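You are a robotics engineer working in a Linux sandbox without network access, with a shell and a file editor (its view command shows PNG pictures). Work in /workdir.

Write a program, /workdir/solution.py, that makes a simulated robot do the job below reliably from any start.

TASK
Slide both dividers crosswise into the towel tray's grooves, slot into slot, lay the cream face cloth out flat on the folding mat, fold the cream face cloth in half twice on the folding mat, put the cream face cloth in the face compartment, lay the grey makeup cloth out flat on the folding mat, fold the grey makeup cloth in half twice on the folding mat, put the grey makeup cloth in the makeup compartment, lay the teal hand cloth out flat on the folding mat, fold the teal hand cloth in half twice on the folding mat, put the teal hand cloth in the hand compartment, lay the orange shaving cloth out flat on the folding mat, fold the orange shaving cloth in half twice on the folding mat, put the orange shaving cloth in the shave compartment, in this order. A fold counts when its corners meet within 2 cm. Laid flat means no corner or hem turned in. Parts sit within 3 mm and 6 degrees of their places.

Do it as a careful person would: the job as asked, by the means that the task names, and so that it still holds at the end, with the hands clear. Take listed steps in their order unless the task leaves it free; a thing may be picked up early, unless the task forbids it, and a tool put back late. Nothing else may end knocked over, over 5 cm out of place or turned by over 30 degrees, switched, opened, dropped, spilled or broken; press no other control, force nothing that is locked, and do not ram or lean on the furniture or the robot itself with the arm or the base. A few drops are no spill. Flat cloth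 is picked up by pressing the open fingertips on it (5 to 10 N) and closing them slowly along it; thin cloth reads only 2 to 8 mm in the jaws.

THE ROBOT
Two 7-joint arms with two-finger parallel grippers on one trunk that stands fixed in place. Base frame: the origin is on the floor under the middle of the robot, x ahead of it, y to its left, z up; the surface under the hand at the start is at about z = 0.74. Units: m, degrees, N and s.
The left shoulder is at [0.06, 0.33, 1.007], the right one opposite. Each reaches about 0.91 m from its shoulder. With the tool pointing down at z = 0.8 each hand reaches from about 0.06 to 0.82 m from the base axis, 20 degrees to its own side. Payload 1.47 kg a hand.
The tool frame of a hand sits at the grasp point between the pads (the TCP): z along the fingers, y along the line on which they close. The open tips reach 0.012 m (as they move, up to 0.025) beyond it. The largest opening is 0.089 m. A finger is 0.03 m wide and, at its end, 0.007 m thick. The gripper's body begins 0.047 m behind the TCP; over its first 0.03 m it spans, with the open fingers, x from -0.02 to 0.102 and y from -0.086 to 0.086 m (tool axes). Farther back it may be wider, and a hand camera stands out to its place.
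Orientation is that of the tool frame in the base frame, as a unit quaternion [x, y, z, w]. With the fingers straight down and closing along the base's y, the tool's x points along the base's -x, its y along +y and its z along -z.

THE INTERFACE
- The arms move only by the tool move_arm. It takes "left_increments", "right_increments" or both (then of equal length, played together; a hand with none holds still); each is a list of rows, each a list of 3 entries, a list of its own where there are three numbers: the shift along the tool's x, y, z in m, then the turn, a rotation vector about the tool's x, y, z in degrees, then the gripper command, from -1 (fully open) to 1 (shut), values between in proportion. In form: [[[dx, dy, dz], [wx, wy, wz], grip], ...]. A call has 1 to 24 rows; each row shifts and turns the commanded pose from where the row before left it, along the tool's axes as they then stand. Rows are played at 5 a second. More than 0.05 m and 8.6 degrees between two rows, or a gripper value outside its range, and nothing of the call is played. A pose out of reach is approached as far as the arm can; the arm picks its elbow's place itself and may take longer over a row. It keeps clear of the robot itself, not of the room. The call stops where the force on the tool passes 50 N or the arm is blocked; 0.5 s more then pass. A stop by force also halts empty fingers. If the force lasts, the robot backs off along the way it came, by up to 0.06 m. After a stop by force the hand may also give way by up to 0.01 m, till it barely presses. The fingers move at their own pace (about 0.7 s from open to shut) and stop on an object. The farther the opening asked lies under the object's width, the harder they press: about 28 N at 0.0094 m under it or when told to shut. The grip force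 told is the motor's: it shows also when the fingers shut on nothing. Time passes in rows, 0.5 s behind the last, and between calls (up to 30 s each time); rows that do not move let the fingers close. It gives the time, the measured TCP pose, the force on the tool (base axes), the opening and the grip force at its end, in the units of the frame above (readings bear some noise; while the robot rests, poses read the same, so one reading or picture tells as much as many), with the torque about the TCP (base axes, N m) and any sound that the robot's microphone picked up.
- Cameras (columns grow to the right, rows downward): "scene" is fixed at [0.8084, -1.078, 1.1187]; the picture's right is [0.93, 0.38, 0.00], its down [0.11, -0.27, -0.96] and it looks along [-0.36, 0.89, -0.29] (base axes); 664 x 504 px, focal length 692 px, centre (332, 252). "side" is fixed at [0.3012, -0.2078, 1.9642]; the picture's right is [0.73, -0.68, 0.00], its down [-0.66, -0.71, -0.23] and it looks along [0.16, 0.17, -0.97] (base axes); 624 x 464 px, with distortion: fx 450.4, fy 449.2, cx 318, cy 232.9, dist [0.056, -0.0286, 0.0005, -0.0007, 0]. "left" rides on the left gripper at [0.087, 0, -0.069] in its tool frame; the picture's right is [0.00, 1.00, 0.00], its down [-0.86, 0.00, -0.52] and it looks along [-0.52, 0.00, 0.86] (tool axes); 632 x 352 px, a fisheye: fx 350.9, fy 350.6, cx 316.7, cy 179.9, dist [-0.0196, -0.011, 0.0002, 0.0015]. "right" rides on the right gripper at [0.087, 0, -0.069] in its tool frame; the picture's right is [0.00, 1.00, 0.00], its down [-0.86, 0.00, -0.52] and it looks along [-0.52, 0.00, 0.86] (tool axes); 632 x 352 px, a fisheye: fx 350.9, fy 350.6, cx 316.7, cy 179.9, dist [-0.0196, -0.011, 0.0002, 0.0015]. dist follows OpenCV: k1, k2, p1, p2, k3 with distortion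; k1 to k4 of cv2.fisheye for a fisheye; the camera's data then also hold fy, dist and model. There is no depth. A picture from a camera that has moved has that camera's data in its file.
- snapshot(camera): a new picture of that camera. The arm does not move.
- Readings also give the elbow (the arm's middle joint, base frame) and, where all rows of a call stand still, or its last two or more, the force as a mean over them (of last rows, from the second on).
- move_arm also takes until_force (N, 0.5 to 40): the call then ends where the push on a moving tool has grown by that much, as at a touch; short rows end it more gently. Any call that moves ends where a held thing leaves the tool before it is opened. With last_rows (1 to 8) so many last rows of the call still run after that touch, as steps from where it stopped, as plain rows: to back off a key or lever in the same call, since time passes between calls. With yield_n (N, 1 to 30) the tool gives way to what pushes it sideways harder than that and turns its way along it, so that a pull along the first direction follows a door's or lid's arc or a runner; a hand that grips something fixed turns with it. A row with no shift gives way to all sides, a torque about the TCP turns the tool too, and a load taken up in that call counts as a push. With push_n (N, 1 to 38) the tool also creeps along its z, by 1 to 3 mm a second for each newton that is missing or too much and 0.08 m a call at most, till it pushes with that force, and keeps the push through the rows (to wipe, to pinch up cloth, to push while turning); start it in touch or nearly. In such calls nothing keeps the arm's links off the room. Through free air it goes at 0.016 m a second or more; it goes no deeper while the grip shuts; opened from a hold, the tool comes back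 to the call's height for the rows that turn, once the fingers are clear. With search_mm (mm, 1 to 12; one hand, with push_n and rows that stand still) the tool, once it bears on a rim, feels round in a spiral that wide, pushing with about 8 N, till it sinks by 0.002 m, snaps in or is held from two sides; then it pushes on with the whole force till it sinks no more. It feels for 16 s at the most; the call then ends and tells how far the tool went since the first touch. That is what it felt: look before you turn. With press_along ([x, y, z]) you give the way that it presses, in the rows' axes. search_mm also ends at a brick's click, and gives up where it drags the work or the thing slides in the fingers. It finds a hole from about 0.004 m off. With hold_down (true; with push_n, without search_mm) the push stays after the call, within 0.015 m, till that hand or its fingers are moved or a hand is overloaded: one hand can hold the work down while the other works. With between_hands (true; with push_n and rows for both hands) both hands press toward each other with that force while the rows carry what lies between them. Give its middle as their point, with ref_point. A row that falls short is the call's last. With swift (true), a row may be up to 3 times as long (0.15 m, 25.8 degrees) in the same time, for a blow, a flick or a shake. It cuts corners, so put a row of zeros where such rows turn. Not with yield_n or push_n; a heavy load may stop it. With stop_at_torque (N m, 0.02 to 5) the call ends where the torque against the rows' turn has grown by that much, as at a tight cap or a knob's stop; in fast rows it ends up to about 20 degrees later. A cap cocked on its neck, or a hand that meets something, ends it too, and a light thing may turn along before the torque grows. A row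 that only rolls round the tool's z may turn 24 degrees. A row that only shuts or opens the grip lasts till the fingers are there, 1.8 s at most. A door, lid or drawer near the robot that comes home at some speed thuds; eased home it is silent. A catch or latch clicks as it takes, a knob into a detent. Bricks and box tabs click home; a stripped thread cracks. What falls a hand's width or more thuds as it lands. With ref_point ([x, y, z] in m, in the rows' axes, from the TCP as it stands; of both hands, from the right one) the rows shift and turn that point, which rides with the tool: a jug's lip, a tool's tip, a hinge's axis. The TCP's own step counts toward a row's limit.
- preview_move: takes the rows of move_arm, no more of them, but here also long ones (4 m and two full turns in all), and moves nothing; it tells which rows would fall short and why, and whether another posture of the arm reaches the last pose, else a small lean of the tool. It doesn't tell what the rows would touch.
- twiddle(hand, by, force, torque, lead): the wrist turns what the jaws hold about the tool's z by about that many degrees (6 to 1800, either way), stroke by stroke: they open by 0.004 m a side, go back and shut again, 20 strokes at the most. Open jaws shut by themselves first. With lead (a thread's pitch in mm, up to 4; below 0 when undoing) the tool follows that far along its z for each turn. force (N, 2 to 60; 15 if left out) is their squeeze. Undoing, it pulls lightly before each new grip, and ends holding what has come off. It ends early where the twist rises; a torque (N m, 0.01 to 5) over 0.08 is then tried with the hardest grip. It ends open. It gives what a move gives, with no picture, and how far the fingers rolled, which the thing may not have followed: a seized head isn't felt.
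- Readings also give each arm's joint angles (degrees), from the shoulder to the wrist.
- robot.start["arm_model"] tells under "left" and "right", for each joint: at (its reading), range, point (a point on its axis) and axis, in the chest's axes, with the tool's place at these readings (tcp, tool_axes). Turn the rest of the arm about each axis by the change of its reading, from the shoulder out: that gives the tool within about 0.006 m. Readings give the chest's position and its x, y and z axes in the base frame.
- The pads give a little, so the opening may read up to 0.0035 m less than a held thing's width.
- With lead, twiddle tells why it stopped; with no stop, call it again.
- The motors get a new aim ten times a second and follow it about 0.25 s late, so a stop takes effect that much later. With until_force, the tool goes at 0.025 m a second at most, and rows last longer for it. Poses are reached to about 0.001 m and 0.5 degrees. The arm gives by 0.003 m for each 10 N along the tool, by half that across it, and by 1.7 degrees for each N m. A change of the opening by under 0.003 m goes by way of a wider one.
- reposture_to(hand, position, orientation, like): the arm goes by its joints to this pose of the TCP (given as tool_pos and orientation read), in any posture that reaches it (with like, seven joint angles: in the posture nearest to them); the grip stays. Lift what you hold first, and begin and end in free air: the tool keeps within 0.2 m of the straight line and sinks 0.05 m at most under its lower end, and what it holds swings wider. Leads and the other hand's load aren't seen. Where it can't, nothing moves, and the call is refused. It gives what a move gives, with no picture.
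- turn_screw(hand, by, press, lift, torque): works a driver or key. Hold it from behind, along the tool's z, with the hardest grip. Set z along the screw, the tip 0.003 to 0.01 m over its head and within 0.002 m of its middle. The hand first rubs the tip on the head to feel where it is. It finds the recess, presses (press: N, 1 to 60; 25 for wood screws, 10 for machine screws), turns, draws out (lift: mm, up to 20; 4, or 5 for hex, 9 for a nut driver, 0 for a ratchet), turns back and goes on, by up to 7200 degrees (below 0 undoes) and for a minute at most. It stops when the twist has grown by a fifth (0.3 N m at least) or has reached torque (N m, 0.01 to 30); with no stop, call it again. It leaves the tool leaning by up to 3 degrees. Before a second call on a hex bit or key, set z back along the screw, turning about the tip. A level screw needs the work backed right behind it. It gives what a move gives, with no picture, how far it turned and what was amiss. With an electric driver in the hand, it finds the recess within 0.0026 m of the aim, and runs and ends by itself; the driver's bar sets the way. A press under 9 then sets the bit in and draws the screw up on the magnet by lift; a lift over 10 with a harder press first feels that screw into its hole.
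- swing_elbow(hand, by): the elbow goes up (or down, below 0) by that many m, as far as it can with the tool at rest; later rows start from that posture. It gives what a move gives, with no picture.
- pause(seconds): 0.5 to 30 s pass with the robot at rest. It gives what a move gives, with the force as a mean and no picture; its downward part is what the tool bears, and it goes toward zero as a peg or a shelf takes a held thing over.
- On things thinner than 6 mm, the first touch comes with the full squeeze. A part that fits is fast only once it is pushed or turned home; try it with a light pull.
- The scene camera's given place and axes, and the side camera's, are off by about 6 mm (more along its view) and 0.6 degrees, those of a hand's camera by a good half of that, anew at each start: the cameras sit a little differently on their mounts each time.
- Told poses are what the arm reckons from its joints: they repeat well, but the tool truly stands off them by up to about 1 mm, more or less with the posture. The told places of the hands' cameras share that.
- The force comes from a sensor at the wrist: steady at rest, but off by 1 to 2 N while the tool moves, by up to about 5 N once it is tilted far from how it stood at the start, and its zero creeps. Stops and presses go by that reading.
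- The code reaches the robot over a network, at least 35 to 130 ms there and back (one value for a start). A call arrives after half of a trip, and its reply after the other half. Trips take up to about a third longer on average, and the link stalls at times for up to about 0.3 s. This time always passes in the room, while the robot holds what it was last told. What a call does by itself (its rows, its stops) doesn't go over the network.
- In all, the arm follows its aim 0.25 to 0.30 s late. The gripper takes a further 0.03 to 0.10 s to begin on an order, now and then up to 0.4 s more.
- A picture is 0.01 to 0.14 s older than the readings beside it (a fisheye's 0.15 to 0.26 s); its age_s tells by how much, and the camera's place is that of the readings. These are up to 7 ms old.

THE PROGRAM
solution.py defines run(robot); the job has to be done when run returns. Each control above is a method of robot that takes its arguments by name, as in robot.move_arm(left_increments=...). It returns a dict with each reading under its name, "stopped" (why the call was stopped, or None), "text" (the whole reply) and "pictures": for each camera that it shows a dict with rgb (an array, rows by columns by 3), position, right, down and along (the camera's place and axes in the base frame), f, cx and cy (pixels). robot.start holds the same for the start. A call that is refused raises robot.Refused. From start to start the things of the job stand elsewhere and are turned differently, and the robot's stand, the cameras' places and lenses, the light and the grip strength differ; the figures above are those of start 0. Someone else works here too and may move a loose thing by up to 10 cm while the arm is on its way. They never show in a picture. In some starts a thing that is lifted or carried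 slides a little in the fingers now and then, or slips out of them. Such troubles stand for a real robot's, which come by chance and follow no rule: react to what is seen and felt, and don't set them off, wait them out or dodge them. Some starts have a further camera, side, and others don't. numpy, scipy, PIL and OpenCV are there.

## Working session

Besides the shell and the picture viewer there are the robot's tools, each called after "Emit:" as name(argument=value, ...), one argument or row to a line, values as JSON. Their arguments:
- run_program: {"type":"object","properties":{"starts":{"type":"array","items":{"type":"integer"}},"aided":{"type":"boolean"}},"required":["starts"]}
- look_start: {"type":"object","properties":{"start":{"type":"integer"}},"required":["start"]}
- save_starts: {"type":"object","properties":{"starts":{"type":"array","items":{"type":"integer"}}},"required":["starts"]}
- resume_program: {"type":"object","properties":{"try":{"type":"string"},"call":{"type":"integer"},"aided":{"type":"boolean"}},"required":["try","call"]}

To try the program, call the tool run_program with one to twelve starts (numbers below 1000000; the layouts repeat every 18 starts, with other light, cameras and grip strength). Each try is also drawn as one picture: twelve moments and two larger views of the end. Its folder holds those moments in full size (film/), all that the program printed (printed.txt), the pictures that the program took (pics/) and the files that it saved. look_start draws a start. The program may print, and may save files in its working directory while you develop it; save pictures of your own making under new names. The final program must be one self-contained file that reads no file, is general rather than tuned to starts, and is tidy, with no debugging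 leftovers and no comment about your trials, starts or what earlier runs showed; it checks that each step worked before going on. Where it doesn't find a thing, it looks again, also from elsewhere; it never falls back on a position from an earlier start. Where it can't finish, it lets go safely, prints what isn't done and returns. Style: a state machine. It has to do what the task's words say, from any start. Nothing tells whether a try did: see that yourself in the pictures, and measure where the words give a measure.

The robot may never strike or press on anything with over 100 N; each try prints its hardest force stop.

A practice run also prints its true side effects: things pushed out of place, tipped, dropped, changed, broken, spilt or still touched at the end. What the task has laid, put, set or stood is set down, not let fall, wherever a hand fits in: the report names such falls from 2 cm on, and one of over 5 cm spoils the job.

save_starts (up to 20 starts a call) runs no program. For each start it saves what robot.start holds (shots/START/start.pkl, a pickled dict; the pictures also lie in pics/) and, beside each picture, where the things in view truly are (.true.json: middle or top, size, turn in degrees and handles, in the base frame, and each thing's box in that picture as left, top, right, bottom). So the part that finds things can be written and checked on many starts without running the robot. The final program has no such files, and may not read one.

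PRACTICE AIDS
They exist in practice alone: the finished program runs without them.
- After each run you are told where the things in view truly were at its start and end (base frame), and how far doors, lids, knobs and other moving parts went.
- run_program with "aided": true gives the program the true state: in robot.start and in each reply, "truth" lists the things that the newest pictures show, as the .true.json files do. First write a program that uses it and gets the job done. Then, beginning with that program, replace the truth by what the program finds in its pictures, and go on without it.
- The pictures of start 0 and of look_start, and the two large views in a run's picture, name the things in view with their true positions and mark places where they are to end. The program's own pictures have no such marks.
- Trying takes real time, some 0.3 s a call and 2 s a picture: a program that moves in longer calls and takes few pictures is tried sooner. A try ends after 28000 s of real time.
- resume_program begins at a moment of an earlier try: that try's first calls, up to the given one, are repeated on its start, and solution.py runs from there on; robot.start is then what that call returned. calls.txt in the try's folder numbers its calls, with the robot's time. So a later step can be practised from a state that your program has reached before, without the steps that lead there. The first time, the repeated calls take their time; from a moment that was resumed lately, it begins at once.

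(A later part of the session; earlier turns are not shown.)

```bash
cd /workdir && ls src && wc -l src/*.py && cat b.sh
```

```text
a_head.py
b_motion.py
base0.py
c_vision.py
d_eyes.py
dev.py
e_outline.py
g_job.py
kin.py
p1.py
p2.py
p3.py
p4.py
p5.py
p6.py
p7.py
p8.py
q.py
x1.py
x2.py
x3.py
   74 src/a_head.py
  224 src/b_motion.py
   64 src/base0.py
  187 src/c_vision.py
  172 src/d_eyes.py
   32 src/dev.py
   54 src/e_outline.py
  627 src/g_job.py
   43 src/kin.py
   12 src/p1.py
   34 src/p2.py
   65 src/p3.py
   38 src/p4.py
   24 src/p5.py
   42 src/p6.py
   19 src/p7.py
   22 src/p8.py
   44 src/q.py
    3 src/x1.py
   24 src/x2.py
    6 src/x3.py
 1810 total
#!/bin/sh
cd /workdir; if [ -n "$1" ]; then cat src/[a-z]_*.py src/dev.py src/q.py src/$1.py > solution.py; else cat src/[a-z]_*.py > solution.py; fi; python lint.py
```

```bash
cd /workdir && cat src/a_head.py src/b_motion.py
```

```text
"""Fits the two dividers into the towel tray, then lays out, folds and stows the four cloths."""
import re
from collections import Counter
from contextlib import suppress
from enum import Enum, auto

import cv2
import numpy as np
from scipy import ndimage, optimize
from scipy.spatial.transform import Rotation

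HANDS = ("left", "right")
SIDE = {"left": 1, "right": -1}
FULL_OPEN, ARM_LENGTH, HAND_LENGTH = 0.089, 0.711, 0.272
TABLE_Z, MAT_Z, FLOOR_Z, RIM_Z, DIVIDER_Z = 0.740, 0.743, 0.745, 0.780, 0.789
CLEAR_Z = 0.85
SLABS = {"mat": ((0.1495, 0.1845), MAT_Z), "tray": ((0.1865, 0.1765), RIM_Z)}
SURFACES = {"mat": ("mat",), "tray": ("tray", "wall")}
DIVIDERS = {"short": 0.334, "long": 0.354}
DIVIDER_HEIGHT, GRIP_DEPTH = 0.045, 0.021
GRIP_OFFSET = {"short": 0.0, "long": 0.025}
DIP_OFFSETS = ((-0.0025, 0.0), (-0.0035, 0.0), (-0.001, 0.002), (-0.005, -0.002))
CLOTH_SIDE = 0.255
COMPARTMENTS = {"cream": "face", "grey": "makeup", "teal": "hand", "orange": "shave"}

# Colours relative to the table: log brightness, red over green, yellow over blue.
TONES = {
    "table": (-0.10, 0.00, 0.00), "mat": (-0.80, -0.11, -0.28), "tray": (-0.45, 0.22, 0.45),
    "cream": (-0.10, 0.03, 0.115), "grey": (-0.50, -0.025, -0.135), "teal": (-0.55, -0.67, -0.41),
    "orange": (-0.75, 0.55, 0.80), "wall": (-1.30, 0.37, 0.79), "divider": (-1.30, 0.19, 0.06),
}


class Trouble(Exception):
    """A step that cannot be completed."""


class Interrupted(Exception):
    """A move that ended early, as when a held thing slips out."""


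def unit(v):
    v = np.asarray(v, float)
    return v / (np.linalg.norm(v) + 1e-12)


def heading(v):
    return float(np.degrees(np.arctan2(v[1], v[0])))


def direction(degrees):
    return np.array([np.cos(np.radians(degrees)), np.sin(np.radians(degrees))])


def left_of(v):
    return np.array([-v[1], v[0]])


def wrap(degrees, period=360.0):
    return (degrees + period / 2) % period - period / 2


def distance(a, b):
    return float(np.linalg.norm(np.asarray(a) - np.asarray(b)))


def lifted(xy, z):
    return np.concatenate([xy, np.full(np.shape(xy)[:-1] + (1,), z)], -1)


def other(hand):
    return "right" if hand == "left" else "left"


# ---------------------------------------------------------------- motion

def pose(xy, z, az, width, lean=(0.0, 0.0)):
    """A hand's state: fingertip place, azimuth of its camera side, lean of the fingers (degrees toward x, y), opening."""
    return np.array([xy[0], xy[1], z, az, lean[0], lean[1], width], float)


def changed(p, xy=None, z=None, az=None, width=None, lean=None):
    return pose(p[:2] if xy is None else xy, p[2] if z is None else z, p[3] if az is None else az,
                p[6] if width is None else width, p[4:6] if lean is None else lean)


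def shifted(p, xy=(0.0, 0.0), z=0.0, **others):
    return changed(p, xy=p[:2] + xy, z=p[2] + z, **others)


def backed(p, by):
    """The pose drawn back along its fingers."""
    return p - np.r_[rotation_of(p).apply([0, 0, by]), 0, 0, 0, 0]


def rotation_of(p):
    return Rotation.from_rotvec([p[5], -p[4], 0], degrees=True) * Rotation.from_euler("xz", [180, p[3]], degrees=True)


def tip_reach(width):
    """How far the fingertips stand beyond the TCP; they swing on links of 55 mm."""
    return np.sqrt(0.055 ** 2 - (width / 2 - 0.009) ** 2) - 0.030


def tcp_of(p):
    return p[:3] - rotation_of(p).apply([0, 0, tip_reach(p[6])])


def grip_command(width):
    return float(np.clip(1 - 2 * width / FULL_OPEN, -1, 1))


class Arm:
    """Kinematics of one arm."""

    def __init__(self, start, hand):
        model = start["arm_model"][hand]
        axes, origin = np.array(start["chest axes"]).T, np.array(start["chest position"])
        self.at, self.range = np.array(model["at"]), np.array(model["range"])
        self.points = np.array(model["point"]) @ axes.T + origin
        self.axes = np.array([unit(axes @ a) for a in model["axis"]])
        self.tcp = axes @ model["tcp"] + origin
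        self.tool = Rotation.from_matrix(axes @ np.array(model["tool_axes"]).T).as_matrix()
        self.shoulder = self.points[0, :2]

    def forward(self, joints):
        turn, shift, points, axes = np.eye(3), np.zeros(3), [], []
        steps = Rotation.from_rotvec(self.axes * np.radians(joints - self.at)[:, None]).as_matrix()
        for point, axis, step in zip(self.points, self.axes, steps):
            points.append(turn @ point + shift)
            axes.append(turn @ axis)
            shift, turn = shift + turn @ (point - step @ point), turn @ step
        return turn @ self.tcp + shift, turn @ self.tool, np.array(points), np.array(axes)

    def posture(self, p):
        """Joint angles that reach a pose with the elbow up and the wrist near the middle of its range."""
        goal = rotation_of(p).as_matrix()
        rest = np.array([self.outward(p[:2]) * self.axes[0, 2], 10, 0, 100, 0, 70, 0])
        joints = rest.copy()
        for i in range(60):
            tcp, tool, points, axes = self.forward(joints)
            error = np.r_[tcp_of(p) - tcp, 0.3 * Rotation.from_matrix(goal @ tool.T).as_rotvec()]
            jac = np.vstack([np.cross(axes, tcp - points).T, 0.3 * axes.T])
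            inverse = jac.T @ np.linalg.inv(jac @ jac.T + 1e-4 * np.eye(6))
            step = np.degrees(inverse @ error)
            if i < 45:
                step += (np.eye(7) - inverse @ jac) @ ((rest - joints) * [0.1, 0.02, 0.2, 0.02, 0.05, 0.05, 0.02])
            step *= min(1.0, 15 / (np.abs(step).max() + 1e-9))
            joints = np.clip(joints + step, self.range[:, 0] + 5, self.range[:, 1] - 5)
        return joints

    def outward(self, xy):
        return heading(np.asarray(xy) - self.shoulder)

    def azimuth(self, xy, az, period=360.0):
        """The azimuth equal to az (up to the period) that is nearest to the middle of the wrist's range."""
        return self.outward(xy) + wrap(az - self.outward(xy), period)

    def lean(self, xy, z=MAT_Z):
        """The least lean of the fingers with which the arm reaches a place."""
        radius, angles = distance(xy, self.shoulder), np.radians(np.arange(0, 60, 0.5))
        stretch = np.hypot(radius - HAND_LENGTH * np.sin(angles), z + HAND_LENGTH * np.cos(angles) - self.points[0, 2])
        outward = np.r_[stretch < ARM_LENGTH - 0.06 * (z - MAT_Z), True].argmax() / 2
        return unit(xy - self.shoulder) * (outward - np.degrees(max(0.19 - radius, 0) / HAND_LENGTH))

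    def overhead(self, xy, z, az=None, lean=28.0):
        """A pose from which the camera looks down on a place."""
        az = self.outward(xy) if az is None else az
        place = xy - 0.04 * direction(az)
        limit = 0.69 + 0.25 * np.sin(np.radians(lean)) * (direction(az) @ unit(place - self.shoulder))
        place = self.shoulder + unit(place - self.shoulder) * np.clip(distance(place, self.shoulder), 0.22, limit)
        return pose(place, z, az, FULL_OPEN, lean * direction(az))


class Hands:
    """Moves both hands along straight legs between poses and keeps track of what was commanded."""

    def __init__(self, robot):
        self.robot, self.reading = robot, robot.start
        self.arms = {hand: Arm(robot.start, hand) for hand in HANDS}
        self.at = {}
        for hand in HANDS:
            self.resync(hand, 0.0 if self.width(hand) < 0.015 else self.width(hand))

    def width(self, hand):
        return self.reading[hand + "_grip_width"]

    def force(self, hand):
        return np.array(self.reading[hand + "_force"])

    def torque(self, hand):
        return np.array(self.reading[hand + "_ft_torque"])

    def holds(self, hand):
        return self.at[hand][6] == 0 and self.width(hand) > 0.0008

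    def position(self, hand):
        return self.reading[hand + "_tool_pos"] + self.rotation(hand).apply([0, 0, tip_reach(self.width(hand))])

    def rotation(self, hand):
        return Rotation.from_quat(self.reading[hand + "_orientation"])

    def measured(self, hand):
        place, turn = self.position(hand), self.rotation(hand)
        fingers = turn.apply([0, 0, 1])
        lean = unit(fingers[:2]) * np.degrees(np.arctan2(np.linalg.norm(fingers[:2]), -fingers[2]))
        upright = Rotation.from_rotvec([lean[1], -lean[0], 0], degrees=True).inv() * turn
        az = self.arms[hand].azimuth(place[:2], heading(upright.apply([1, 0, 0])))
        return pose(place, place[2], az, self.width(hand), lean)

    def resync(self, hand, width):
        self.at[hand] = changed(self.measured(hand), width=width)

    def reposture(self, hand, goal):
        self.reading = self.robot.reposture_to(
            hand=hand, position=tcp_of(goal).tolist(), orientation=rotation_of(goal).as_quat().tolist(),
            like=self.arms[hand].posture(goal).tolist())
        self.at[hand] = changed(goal, width=self.at[hand][6])

    def travel(self, **goals):
        """Brings hands to their goals by way of the free air above the things on the table."""
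        legs = [{hand: changed(p, z=max(p[2], CLEAR_Z)) for hand, p in goals.items()}]
        if min(self.at[hand][2] for hand in goals) < CLEAR_Z - 0.01:
            legs.insert(0, {hand: changed(self.at[hand], z=max(self.at[hand][2], CLEAR_Z)) for hand in goals})
        if any(self.holds(hand) for hand in goals):
            self.carry(*legs, goals, goals)
        else:
            self.move(*legs, dict(goals, step=0.04), goals, swift=True)
        for hand, goal in goals.items():
            if not self.arrived(hand, goal):
                self.move({hand: changed(self.at[hand], z=max(self.at[hand][2], CLEAR_Z + 0.06))})
                self.reposture(hand, changed(goal, z=max(goal[2], CLEAR_Z + 0.06)))
                self.move({hand: goal})
            elif goal[2] > CLEAR_Z + 0.1 and self.wound_up(hand) and not self.holds(hand):
                with suppress(self.robot.Refused):
                    self.reposture(hand, goal)
            self.resync(hand, goal[6])

    def wound_up(self, hand):
        """Whether the first and third joints, which can undo each other, have drifted toward their ends."""
        first, _, third = self.reading[hand + "_joint angles"][:3]
        return abs(first - third) > 150

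    def arrived(self, hand, goal):
        return (distance(self.reading[hand + "_tool_pos"], tcp_of(goal)) < 0.006
                and (self.rotation(hand) * rotation_of(goal).inv()).magnitude() < np.radians(4))

    def move(self, *legs, **options):
        """Each leg maps hands to poses; "step" is its pace in m a row and "rows" its least length.

        Returns whether the whole way was played."""
        used = [hand for hand in HANDS if any(hand in leg for leg in legs)]
        pace, turn_pace = (0.07, 20.0) if options.get("swift") else (0.046, 8.2)
        track = {hand: [self.at[hand]] for hand in used}
        for leg in legs:
            spans = {hand: leg.get(hand, track[hand][-1]) - track[hand][-1] for hand in used}
            count = int(np.ceil(max([leg.get("rows", 1)] + [max(
                np.linalg.norm(s[:3]) / leg.get("step", pace),
                (np.linalg.norm(s[3:6]) + 0.3 * min(abs(s[3]), np.linalg.norm(s[4:6]))) / turn_pace)
                for s in spans.values()])))
            for hand in used:
                first = track[hand][-1]
                track[hand] += [first + spans[hand] * (k + 1) / count for k in range(count)]
        begin = 0
        while begin < len(track[used[0]]) - 1:
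            if self.play({hand: [self.at[hand]] + track[hand][begin + 1:begin + 25] for hand in used}, options):
                begin += 24
            elif "left the tool" in (self.reading["stopped"] or "") and all(self.at[hand][6] > 0 for hand in used):
                begin += int(re.search(r"\d+", self.reading["stopped"])[0]) - 1
            else:
                return False
        return True

    def carry(self, *legs, **options):
        if not self.move(*legs, **options):
            raise Interrupted

    def play(self, track, options):
        rows = {}
        for hand, poses in track.items():
            turns = [rotation_of(p) for p in poses]
            rows[hand + "_increments"] = [
                [ra.inv().apply(tcp_of(b) - tcp_of(a)).round(6).tolist(),
                 (ra.inv() * rb).as_rotvec(degrees=True).round(4).tolist(), grip_command(b[6])]
                for a, b, ra, rb in zip(poses, poses[1:], turns, turns[1:])]
        self.reading = self.robot.move_arm(**rows, **options)
        stopped = bool(self.reading["stopped"])
        for hand, poses in track.items():
            self.at[hand] = poses[-1]
            if stopped or any(hand in key and "out of reach" in key for key in self.reading):
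                self.resync(hand, poses[-1][6])
            elif "push_n" in options:
                fingers = rotation_of(poses[-1]).apply([0, 0, 1])
                crept = (self.position(hand) - poses[-1][:3] - 0.0003 * self.force(hand)) @ fingers
                self.at[hand] = poses[-1] + np.r_[crept * fingers, 0, 0, 0, 0]
        return not stopped
```

```bash
cd /workdir && cat src/c_vision.py src/d_eyes.py src/e_outline.py
```

```text
# ---------------------------------------------------------------- cameras

class Slab:
    """A level rectangle: its centre, its yaw in degrees, its half sizes and the height of its top."""

    def __init__(self, centre, yaw, half, z):
        self.centre, self.yaw, self.half, self.z = np.array(centre, float), float(yaw), np.array(half, float), z
        self.axes = np.array([direction(yaw), direction(yaw + 90)])

    def at(self, *local):
        return self.centre + np.squeeze(local) @ self.axes

    def local(self, xy):
        return (np.asarray(xy) - self.centre) @ self.axes.T

    def outside(self, xy):
        """How far points lie outside; negative inside."""
        return (np.abs(self.local(xy)) - self.half).max(-1)

    def placed(self, x, y, yaw):
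        return Slab((x, y), yaw, self.half, self.z)


class Grid:
    """A level raster: rows run along the yaw's direction and columns to its left."""

    def __init__(self, centre, half, z, cell=0.001, yaw=0.0):
        self.frame, self.cell = Slab(centre, yaw, np.broadcast_to(half, 2), z), cell
        shape = np.round(2 * self.frame.half / cell).astype(int) + 1
        self.xy = self.frame.at(np.stack(np.indices(shape), -1) * cell - self.frame.half)
        self.points = np.dstack([self.xy, np.full(shape, z)])

    def disc(self, diameter):
        return cv2.getStructuringElement(cv2.MORPH_ELLIPSE, (int(diameter / self.cell) | 1,) * 2)

    def blob(self, mask, thinnest):
        """The largest part of a mask, without holes and without streaks thinner than the given width."""
        parts, count = ndimage.label(cv2.morphologyEx(mask.astype(np.uint8), cv2.MORPH_OPEN, self.disc(thinnest)))
        if count == 0:
            return np.zeros_like(mask)
        core = parts == 1 + np.argmax(np.bincount(parts.ravel())[1:])
        return ndimage.binary_fill_holes(mask & (cv2.dilate(core.astype(np.uint8), self.disc(thinnest)) > 0))

    def area(self, mask):
        return mask.sum() * self.cell ** 2

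    def outline(self, mask):
        """The border of a mask's largest part: points 1 mm apart, counter-clockwise."""
        contours = cv2.findContours(mask.astype(np.uint8), cv2.RETR_EXTERNAL, cv2.CHAIN_APPROX_NONE)[0]
        columns, rows = max(contours, key=cv2.contourArea)[:, 0].T
        points = ndimage.gaussian_filter1d(self.xy[rows, columns], 1.5, axis=0, mode="wrap")
        if cv2.contourArea(points.astype(np.float32), True) < 0:
            points = points[::-1]
        points = np.vstack([points, points[:1]])
        way = np.r_[0, np.cumsum(np.linalg.norm(np.diff(points, axis=0), axis=1))]
        return np.column_stack([np.interp(np.arange(0, way[-1], 0.001), way, c) for c in points.T])


class View:
    """A picture of a hand camera, with the table's colour and a correction of the camera's seat on its mount."""

    def __init__(self, picture, white, mount):
        self.picture = picture
        self.focal = np.array([picture["f"], picture["fy"]])
        self.centre = np.array([picture["cx"], picture["cy"]])
        self.told = Rotation.from_matrix(np.column_stack([picture[k] for k in ("right", "down", "along")]))
        self.seat(mount)
        self.rgb = ((picture["rgb"] + 4.0) / (white + 4.0)).astype(np.float32)

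    def seat(self, mount):
        self.place = self.picture["position"] + self.told.apply(mount[:3])
        self.axes = (self.told * Rotation.from_rotvec(mount[3:])).as_matrix()

    def hide(self, points):
        """Blanks what lies behind the convex body of these points."""
        if ((points - self.place) @ self.axes[:, 2]).max() > 0:
            mask = np.zeros(self.rgb.shape[:2], np.uint8)
            cv2.fillConvexPoly(mask, cv2.convexHull(self.pixels(points).round().astype(np.int32)), 1)
            self.rgb[mask > 0] = np.nan

    def bend(self, angle):
        return angle * np.polyval(np.r_[self.picture["dist"][::-1], 1], angle ** 2)

    def pixels(self, points):
        local = (np.asarray(points) - self.place) @ self.axes
        radius = np.hypot(local[..., 0], local[..., 1]) + 1e-12
        angle = np.minimum(np.arctan2(radius, local[..., 2]), 1.4)
        return local[..., :2] * (self.bend(angle) / radius)[..., None] * self.focal + self.centre

    def rays(self, pixels):
        flat = (np.asarray(pixels) - self.centre) / self.focal
        bent = np.linalg.norm(flat, axis=-1) + 1e-12
        angle = bent
        for _ in range(8):
            angle = angle + bent - self.bend(angle)
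        return np.concatenate([flat * (np.sin(angle) / bent)[..., None], np.cos(angle)[..., None]], -1) @ self.axes.T

    def on_plane(self, pixels, z):
        rays = self.rays(pixels)
        return self.place[:2] + rays[..., :2] * ((z - self.place[2]) / rays[..., 2])[..., None]

    def sample(self, points):
        """Colours relative to the table's at an array (rows, columns, 3) of points; NaN where unseen."""
        where = self.pixels(points).astype(np.float32)
        return cv2.remap(self.rgb, where[..., 0], where[..., 1], cv2.INTER_LINEAR, borderValue=(np.nan,) * 3)


def composite(views, grid):
    """The grid's colours, each from the nearest camera that sees it."""
    samples = np.array([view.sample(grid.points) for view in views])
    far = np.array([np.linalg.norm(grid.xy - view.place[:2], axis=-1) for view in views]) + 9 * np.isnan(samples[..., 0])
    return np.take_along_axis(samples, far.argmin(0)[None, ..., None], 0)[0]


def tones(rgb):
    """Log brightness, red over green, and yellow over blue less the yellowing of shadows."""
    r, g, b = np.moveaxis(np.log(rgb), -1, 0)
    brightness = (r + g + b) / 3
    return np.stack([brightness, r - g, (r + g) / 2 - b + 0.1 * brightness], -1)


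def shows(rgb, *names):
    """Where the colours are nearest to one of the named surfaces."""
    misfit = (((tones(rgb)[..., None, :] - np.float32(list(TONES.values()))) * np.float32([0.05, 1.5, 1])) ** 2).sum(-1)
    return np.isin(misfit.argmin(-1), [list(TONES).index(name) for name in names]) & np.isfinite(rgb[..., 0])


def peak(values):
    """The index of each row's maximum, between whole numbers."""
    index = np.nan_to_num(values[:, 1:-1], nan=-np.inf).argmax(1) + 1
    a, b, c = (values[np.arange(len(values)), index + k] for k in (-1, 0, 1))
    return index + np.clip(np.nan_to_num(0.5 * (a - c) / (a - 2 * b + c - 1e-12)), -1, 1)


def border_pixels(view, slab, name, reach):
    """Where the borders of the mat or the tray show in a view: (axis, sign, height, pixels) for each side."""
    sides, across = [], np.arange(-reach - 0.005, reach + 0.005, 0.0005)
    for axis, sign in ((0, 1), (0, -1), (1, 1), (1, -1)):
        z = TABLE_Z if sign * slab.local(view.place[:2])[axis] > slab.half[axis] else slab.z
        out = sign * slab.axes[axis]
        feet = slab.centre + out * slab.half[axis] + np.outer(
            np.linspace(-0.92, 0.92, 30) * slab.half[1 - axis], slab.axes[1 - axis])
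        rgb = np.mean([view.sample(lifted(feet[:, None] + across[:, None] * out + shift * left_of(out), z))
                       for shift in (-0.003, -0.001, 0.001, 0.003)], 0)
        contrast = rgb @ ((-1, 0, 1) if name == "tray" else (0, 0, 1))
        index = 10 + peak(ndimage.gaussian_filter1d(contrast, 1.5, axis=1, order=1)[:, 10:-10])
        rows, whole = np.arange(len(feet)), index.round().astype(int)
        inner, outer = (rows, whole - 7), (rows, whole + 7)
        good = shows(rgb[inner], *SURFACES[name]) & (contrast[outer] > contrast[inner] + 0.12)
        good &= shows(rgb[outer], "table", "cream") | (shows(rgb[outer], "mat") & (name != "mat"))
        points = feet + np.outer(across[0] + 0.0005 * index, out)
        sides.append((axis, sign, z, view.pixels(lifted(points[good], z))))
    return sides


def border_misfit(view, slab, sides):
    return np.concatenate([sign * slab.local(view.on_plane(pixels, z))[:, axis] - slab.half[axis]
                           for axis, sign, z, pixels in sides])


def fit_slab(slab, name, views):
    """Moves a slab onto its borders in the views; returns the misfit of its worst side, and the slab."""
    for reach in (0.02, 0.008):
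        borders = [(view, border_pixels(view, slab, name, reach)) for view in views]
        side_of = np.concatenate([np.full(len(side[3]), k) for _, sides in borders for k, side in enumerate(sides)])
        seen = np.flatnonzero(np.bincount(side_of, minlength=4) >= 4)
        if len(seen) < 3:
            return np.inf, slab
        fit = optimize.least_squares(
            lambda x: np.concatenate([border_misfit(view, slab.placed(*x), sides) for view, sides in borders]),
            np.r_[slab.centre, slab.yaw], loss="soft_l1", f_scale=0.001, x_scale=[0.001, 0.001, 0.2], ftol=1e-4)
        slab = slab.placed(*fit.x)
    return max(np.median(np.abs(fit.fun[side_of == k])) for k in seen), slab


def likeliest(grid, evidence, half):
    """The centre and yaw of the rectangle that covers the most evidence."""
    stencil, best = Grid((0, 0), 0.3, 0, grid.cell), []
    for yaw in range(-90, 90, 3):
        inside = Slab((0, 0), yaw, half, 0).outside(stencil.xy) < 0
        score = cv2.filter2D(evidence.astype(np.float32), -1, (inside / inside.sum()).astype(np.float32),
                             borderType=cv2.BORDER_CONSTANT)
        best.append((score.max(), yaw, grid.xy.reshape(-1, 2)[score.argmax()]))
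    _, yaw, centre = max(best)
    return centre, yaw


def gripper_parts(width):
    """Convex bodies, in the tool frame, around the pads, the knuckles and, last, the rest of the hand."""
    def body(*sections):
        return np.array([(x, y, z) for xs, ys, z in sections for x in xs for y in ys])

    tip, half = tip_reach(width) + 0.002, width / 2
    waist = ((-0.017, 0.017), (half - 0.002, half + 0.017), tip - 0.042)
    pad = body(((-0.013, 0.013), (half - 0.002, half + 0.009), tip), waist)
    knuckle = body(waist, ((-0.020, 0.020), (half - 0.008, half + 0.025), tip - 0.055))
    palm = body(*[((-0.05, 0.11), (-0.08, 0.08), z) for z in (-0.04, -0.35)])
    return pad, pad * [1, -1, 1], knuckle, knuckle * [1, -1, 1], palm


def table_grid(z):
    return Grid((0.55, 0.0), (0.5, 0.95), z, 0.005)


class Eyes:
    """Takes pictures with the hand cameras and keeps the places of the mat and the tray up to date."""

    def __init__(self, robot, hands):
        self.robot, self.hands = robot, hands
        self.white, self.mount = {}, {hand: np.zeros(6) for hand in HANDS}
        self.slabs, self.table = {}, None

    def snap(self, hand):
        picture = self.robot.snapshot(camera=hand)["pictures"][hand]
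        if hand not in self.white:
            colours = picture["rgb"].reshape(-1, 3)
            self.white[hand] = np.median(colours[colours.min(1) >= np.percentile(colours.min(1), 80)], 0)
        view = View(picture, self.white[hand], self.mount[hand])
        view.hand = hand
        for owner in HANDS:
            for part in gripper_parts(self.hands.width(owner))[:-1 if owner == hand else None]:
                view.hide(self.hands.rotation(owner).apply(part) + self.hands.reading[owner + "_tool_pos"])
        return view

    def look(self, *cameras, **poses):
        """Brings the hands to the poses and returns a view for each of the cameras."""
        self.hands.travel(**poses)
        return [self.snap(hand) for hand in cameras]

    def update(self, name, views, afresh=False):
        """Measures the mat or the tray, near its last place or else anywhere; tells whether it was found."""
        fits = [] if afresh else [fit_slab(self.slabs[name], name, views)]
        if afresh or fits[0][0] > 0.003:
            half, z = SLABS[name]
            grid = table_grid(z)
            rgb = composite(views, grid)
            centre, yaw = likeliest(grid, shows(rgb, *SURFACES[name]) - 0.5 * shows(rgb, "table", "divider"), half)
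            fits += [fit_slab(Slab(centre, wrap(yaw + turn, 180), half, z), name, views) for turn in (0, 90)]
        misfit, slab = min(fits, key=lambda fit: fit[0])
        found = misfit < (0.007 if self.mount["right"].any() else 0.016)
        if found:
            self.slabs[name] = slab
        return found

    def calibrate(self, views):
        """Finds how the cameras sit on the hands, so that all views agree on the mat and the tray."""
        def apply(x):
            self.mount = {"left": x[:6], "right": x[6:12]}
            self.slabs = {name: slab.placed(*p) for (name, slab), p in zip(self.slabs.items(), x[12:].reshape(2, 3))}
            for view in views:
                view.seat(self.mount[view.hand])

        def misfit(x):
            apply(x)
            return np.concatenate([border_misfit(view, self.slabs[name], sides) for view, name, sides in borders]
                                  + [x[:12] * np.tile(np.repeat([0.3, 0.17], 3), 2)])

        x = np.concatenate([self.mount[hand] for hand in HANDS] + [np.r_[s.centre, s.yaw] for s in self.slabs.values()])
        for reach in (0.012, 0.004):
            borders = [(view, name, border_pixels(view, slab, name, reach))
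                       for view in views for name, slab in self.slabs.items()]
            x = optimize.least_squares(misfit, x, loss="soft_l1", f_scale=0.0005, ftol=1e-4,
                                       x_scale=np.r_[np.full(12, 0.001), [0.001, 0.001, 0.2] * 2]).x
            apply(x)

    def mark_table(self):
        """Takes the table to begin where the mat or the tray does, whichever is nearer to the robot."""
        mat, tray = self.slabs["mat"], self.slabs["tray"]
        ahead = direction(wrap(mat.yaw, 90))
        near = min(s.centre @ ahead - np.abs(s.axes @ ahead) @ s.half for s in (mat, tray)) - 0.002
        self.table = Slab(ahead * (near + 0.5), heading(ahead), (0.5, 1.0), TABLE_Z)

    def spot_dividers(self, views):
        """The rough centre and yaw of the dividers that stand outside the tray."""
        grid = table_grid(0.772)
        rgb = composite(views, grid)
        free = (self.slabs["tray"].outside(grid.xy) > 0.005) & (self.table.outside(grid.xy) < 0)
        return likeliest(grid, shows(rgb, "divider", "tray", "cream") & (tones(rgb)[..., 0] < -0.8) & free, (0.17, 0.03))

    def silhouette(self, colour, views, grid):
        """Where every view that sees the spot shows the cloth of this colour, and where no view sees."""
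        samples = [cv2.GaussianBlur(view.sample(grid.points), (3, 3), 0) for view in views]
        unseen = np.all([np.isnan(rgb[..., 0]) for rgb in samples], 0) | (self.table.outside(grid.xy) > 0)
        mask = np.all([shows(rgb, colour) | np.isnan(rgb[..., 0]) for rgb in samples], 0) & ~unseen
        return grid.blob(mask, 0.013), unseen

    def cloth(self, colour, views, centre, half=0.3, z=MAT_Z + 0.002):
        """The outline of a cloth near a place, or None."""
        grid = Grid(centre, half, z, 0.00125)
        mask, unseen = self.silhouette(colour, views, grid)
        if grid.area(mask) < 0.004:
            return None
        cut = grid.xy[unseen & (cv2.dilate(mask.astype(np.uint8), grid.disc(0.006)) > 0)]
        return Outline(grid.outline(mask), grid.area(mask), grid.xy[mask].mean(0), cut)


def find_divider(view, length, centre, allowed):
    """The top edge of the standing divider of this length, seen from above, or None."""
    grid = Grid(centre, 0.25, DIVIDER_Z)
    brightness, red, yellow = np.moveaxis(np.nan_to_num(tones(cv2.GaussianBlur(view.sample(grid.points), (3, 3), 0))), -1, 0)
    ridge = cv2.morphologyEx(red - 0.45 * yellow, cv2.MORPH_TOPHAT, grid.disc(0.017))
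    points = grid.xy[(ridge > 0.09) & (brightness < -0.6) & (red > 0.13) & (red < 0.42) & allowed(grid.xy)]
    best = 0.25, None
    for _ in range(3):
        if len(points) < 300:
            break
        offsets = np.round((points[::3] - centre) @ direction(np.arange(0, 180, 0.5)) / 0.002).astype(int) + 200
        votes = ndimage.uniform_filter1d(np.array([np.bincount(o, minlength=401) for o in offsets.T], float), 3)
        angle, offset = np.unravel_index(votes.argmax(), votes.shape)
        across = np.abs((points - centre) @ direction(angle / 2) - (offset - 200) * 0.002)
        line, points = points[across < 0.005], points[across > 0.015]
        middle = line.mean(0)
        along = np.linalg.eigh(np.cov(line.T))[1][:, 1]
        way = np.arange(-0.25, 0.25, 0.0005)
        profile = tones(view.sample(lifted(middle + np.outer(way, along), DIVIDER_Z)[None]))[0, :, 0]
        step = np.nan_to_num(np.roll(profile, -5) - np.roll(profile, 5))
        span = int(round(length / 0.0005))
        ends = np.minimum(-ndimage.minimum_filter1d(step, 9)[:-span], ndimage.maximum_filter1d(step, 9)[span:])
        first = 12 + ends[12:-12].argmax()
        filled = np.histogram((line - middle) @ along, 30, (way[first], way[first] + length))[0] > 5
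        if filled.mean() > 0.55 and ends[first] > best[0]:
            slope = ndimage.gaussian_filter1d(np.exp(profile), 1.5, order=1)
            found = peak(np.array([-slope[first - 12:first + 13], slope[first + span - 12:first + span + 13]])) - 12
            middle = middle + along * (way[first] + length / 2 + 0.0005 * found.mean())
            best = ends[first], Slab(middle, heading(along), (length / 2, 0.0025), DIVIDER_Z)
    return best[1]


def read_labels(view, tray):
    """Which quarter of the tray bears which word, as signs along the tray's axes."""
    def pattern(ink):
        strokes = (np.diff(1 * (ink > 0.5)) > 0).sum(1)
        rows, columns = np.nonzero((ink > 0.5) & (ndimage.median_filter(strokes, 5) >= 0.3 * strokes.max())[:, None])
        if len(rows) < 20:
            raise Trouble("the tray's labels can't be read")
        crop = cv2.resize(ink[rows.min():rows.max() + 1, columns.min():columns.max() + 1], (96, 16),
                          interpolation=cv2.INTER_AREA)
        crop = cv2.GaussianBlur(crop, (0, 0), 1.5)
        return unit((crop - crop.mean()).ravel()), np.log((np.ptp(columns) + 1) / (np.ptp(rows) + 1))

    words = [pattern(cv2.putText(np.zeros((120, 500), np.uint8), word.upper(), (20, 80), cv2.FONT_HERSHEY_TRIPLEX,
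                                 2, 1, 3).astype(np.float32)) for word in COMPARTMENTS.values()]
    quarters, inks = [np.array(q) for q in ((1, 1), (1, -1), (-1, 1), (-1, -1))], []
    for quarter in quarters:
        red = view.sample(Grid(tray.at(quarter * (tray.half / 2 - 0.002)), 0.07, FLOOR_Z, yaw=tray.yaw).points)[..., 0]
        red = np.nan_to_num(red, nan=np.nanmedian(red))[::-1, ::-1].copy()
        ink = 1 - red / cv2.morphologyEx(red, cv2.MORPH_CLOSE, np.ones((11, 11)))
        inks.append(np.clip(ink / np.percentile(ink, 99), 0, 1))
    best = None
    for turn in range(4):
        scores = np.array([[seen @ word - 0.5 * abs(shape - word_shape) for word, word_shape in words]
                           for seen, shape in (pattern(np.rot90(ink, turn)) for ink in inks)])
        order = optimize.linear_sum_assignment(-scores.T)[1]
        total = scores[order, range(4)].sum()
        if best is None or total > best[0]:
            best = total, order
    return {word: quarters[i] for word, i in zip(COMPARTMENTS.values(), best[1])}


class Corner:
    """A pointed place of an outline: its tip, the directions of its two legs, and how much it looks like a hem's corner."""

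    def __init__(self, points, index):
        def leg(sign):
            run = points[(index + sign * np.arange(4, 120)) % len(points)]
            way = unit(run[20:26].mean(0) - run[:6].mean(0))
            stray = np.abs((run - run[:26].mean(0)) @ left_of(way)) > 0.0015 + 0.08 * 0.001 * np.arange(len(run))
            return run[:26].mean(0), way, 0.001 * (4 + np.r_[stray, True].argmax())

        (a, self.back, self.back_length), (b, self.on, self.on_length) = leg(-1), leg(1)
        self.index, self.inward = index, unit(self.back + self.on)
        self.angle = (heading(self.back) - heading(self.on)) % 360
        meeting = a + self.back * ((b - a) @ left_of(self.on)) / (self.back @ left_of(self.on) + 1e-9)
        blunt = distance(meeting, points[index])
        self.tip = meeting if blunt < 0.006 else points[index]
        self.merit = (np.exp(-((self.angle - 88) / 26) ** 2) / (1 + (blunt / 0.006) ** 2)
                      * np.sqrt(min(self.back_length, 0.08) * min(self.on_length, 0.08)) / 0.08)


class Outline:
    """The outline of a cloth as seen from above; cut holds the points where it runs out of sight."""

    def __init__(self, points, area, centre, cut):
        self.points, self.area, self.centre, self.cut = points, area, centre, cut

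    def corners(self):
        ahead, behind = np.roll(self.points, -14, 0) - self.points, self.points - np.roll(self.points, 14, 0)
        turn = wrap(np.degrees(np.arctan2(*ahead.T[::-1]) - np.arctan2(*behind.T[::-1])))
        tips = np.flatnonzero((turn > 32) & (turn == ndimage.maximum_filter1d(turn, 31, mode="wrap")))
        return [Corner(self.points, i) for i in tips
                if not len(self.cut) or np.linalg.norm(self.cut - self.points[i], axis=1).min() > 0.008]

    def stretch(self, first, last):
        return self.points[np.arange(first, first + (last - first) % len(self.points) + 1) % len(self.points)]

    def quadrangle(self):
        """The corners, counter-clockwise, of the four lines that fit the outline best, and its farthest stray from them."""
        centre, size, yaw = cv2.minAreaRect(self.points.astype(np.float32))
        local = Slab(centre, yaw, size, 0).local(self.points)
        tips = [int((local @ signs).argmax()) for signs in ((1, 1), (-1, 1), (-1, -1), (1, -1))]
        normals, offsets, stray = [], [], 0.0
        for first, last in zip(tips, np.roll(tips, -1)):
            side = self.stretch(first, last)
            if len(side) < 40:
                return self.points[tips], np.inf
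            normals.append(np.linalg.eigh(np.cov(side[8:-8].T))[1][:, 0])
            offsets.append(side[8:-8].mean(0) @ normals[-1])
            stray = max(stray, np.abs(side @ normals[-1] - offsets[-1]).max())
        corners = np.array([np.linalg.lstsq([normals[k - 1], normals[k]], [offsets[k - 1], offsets[k]])[0]
                            for k in range(4)])
        return corners, max(stray, *(np.linalg.norm(self.points - c, axis=1).min() for c in corners))
```

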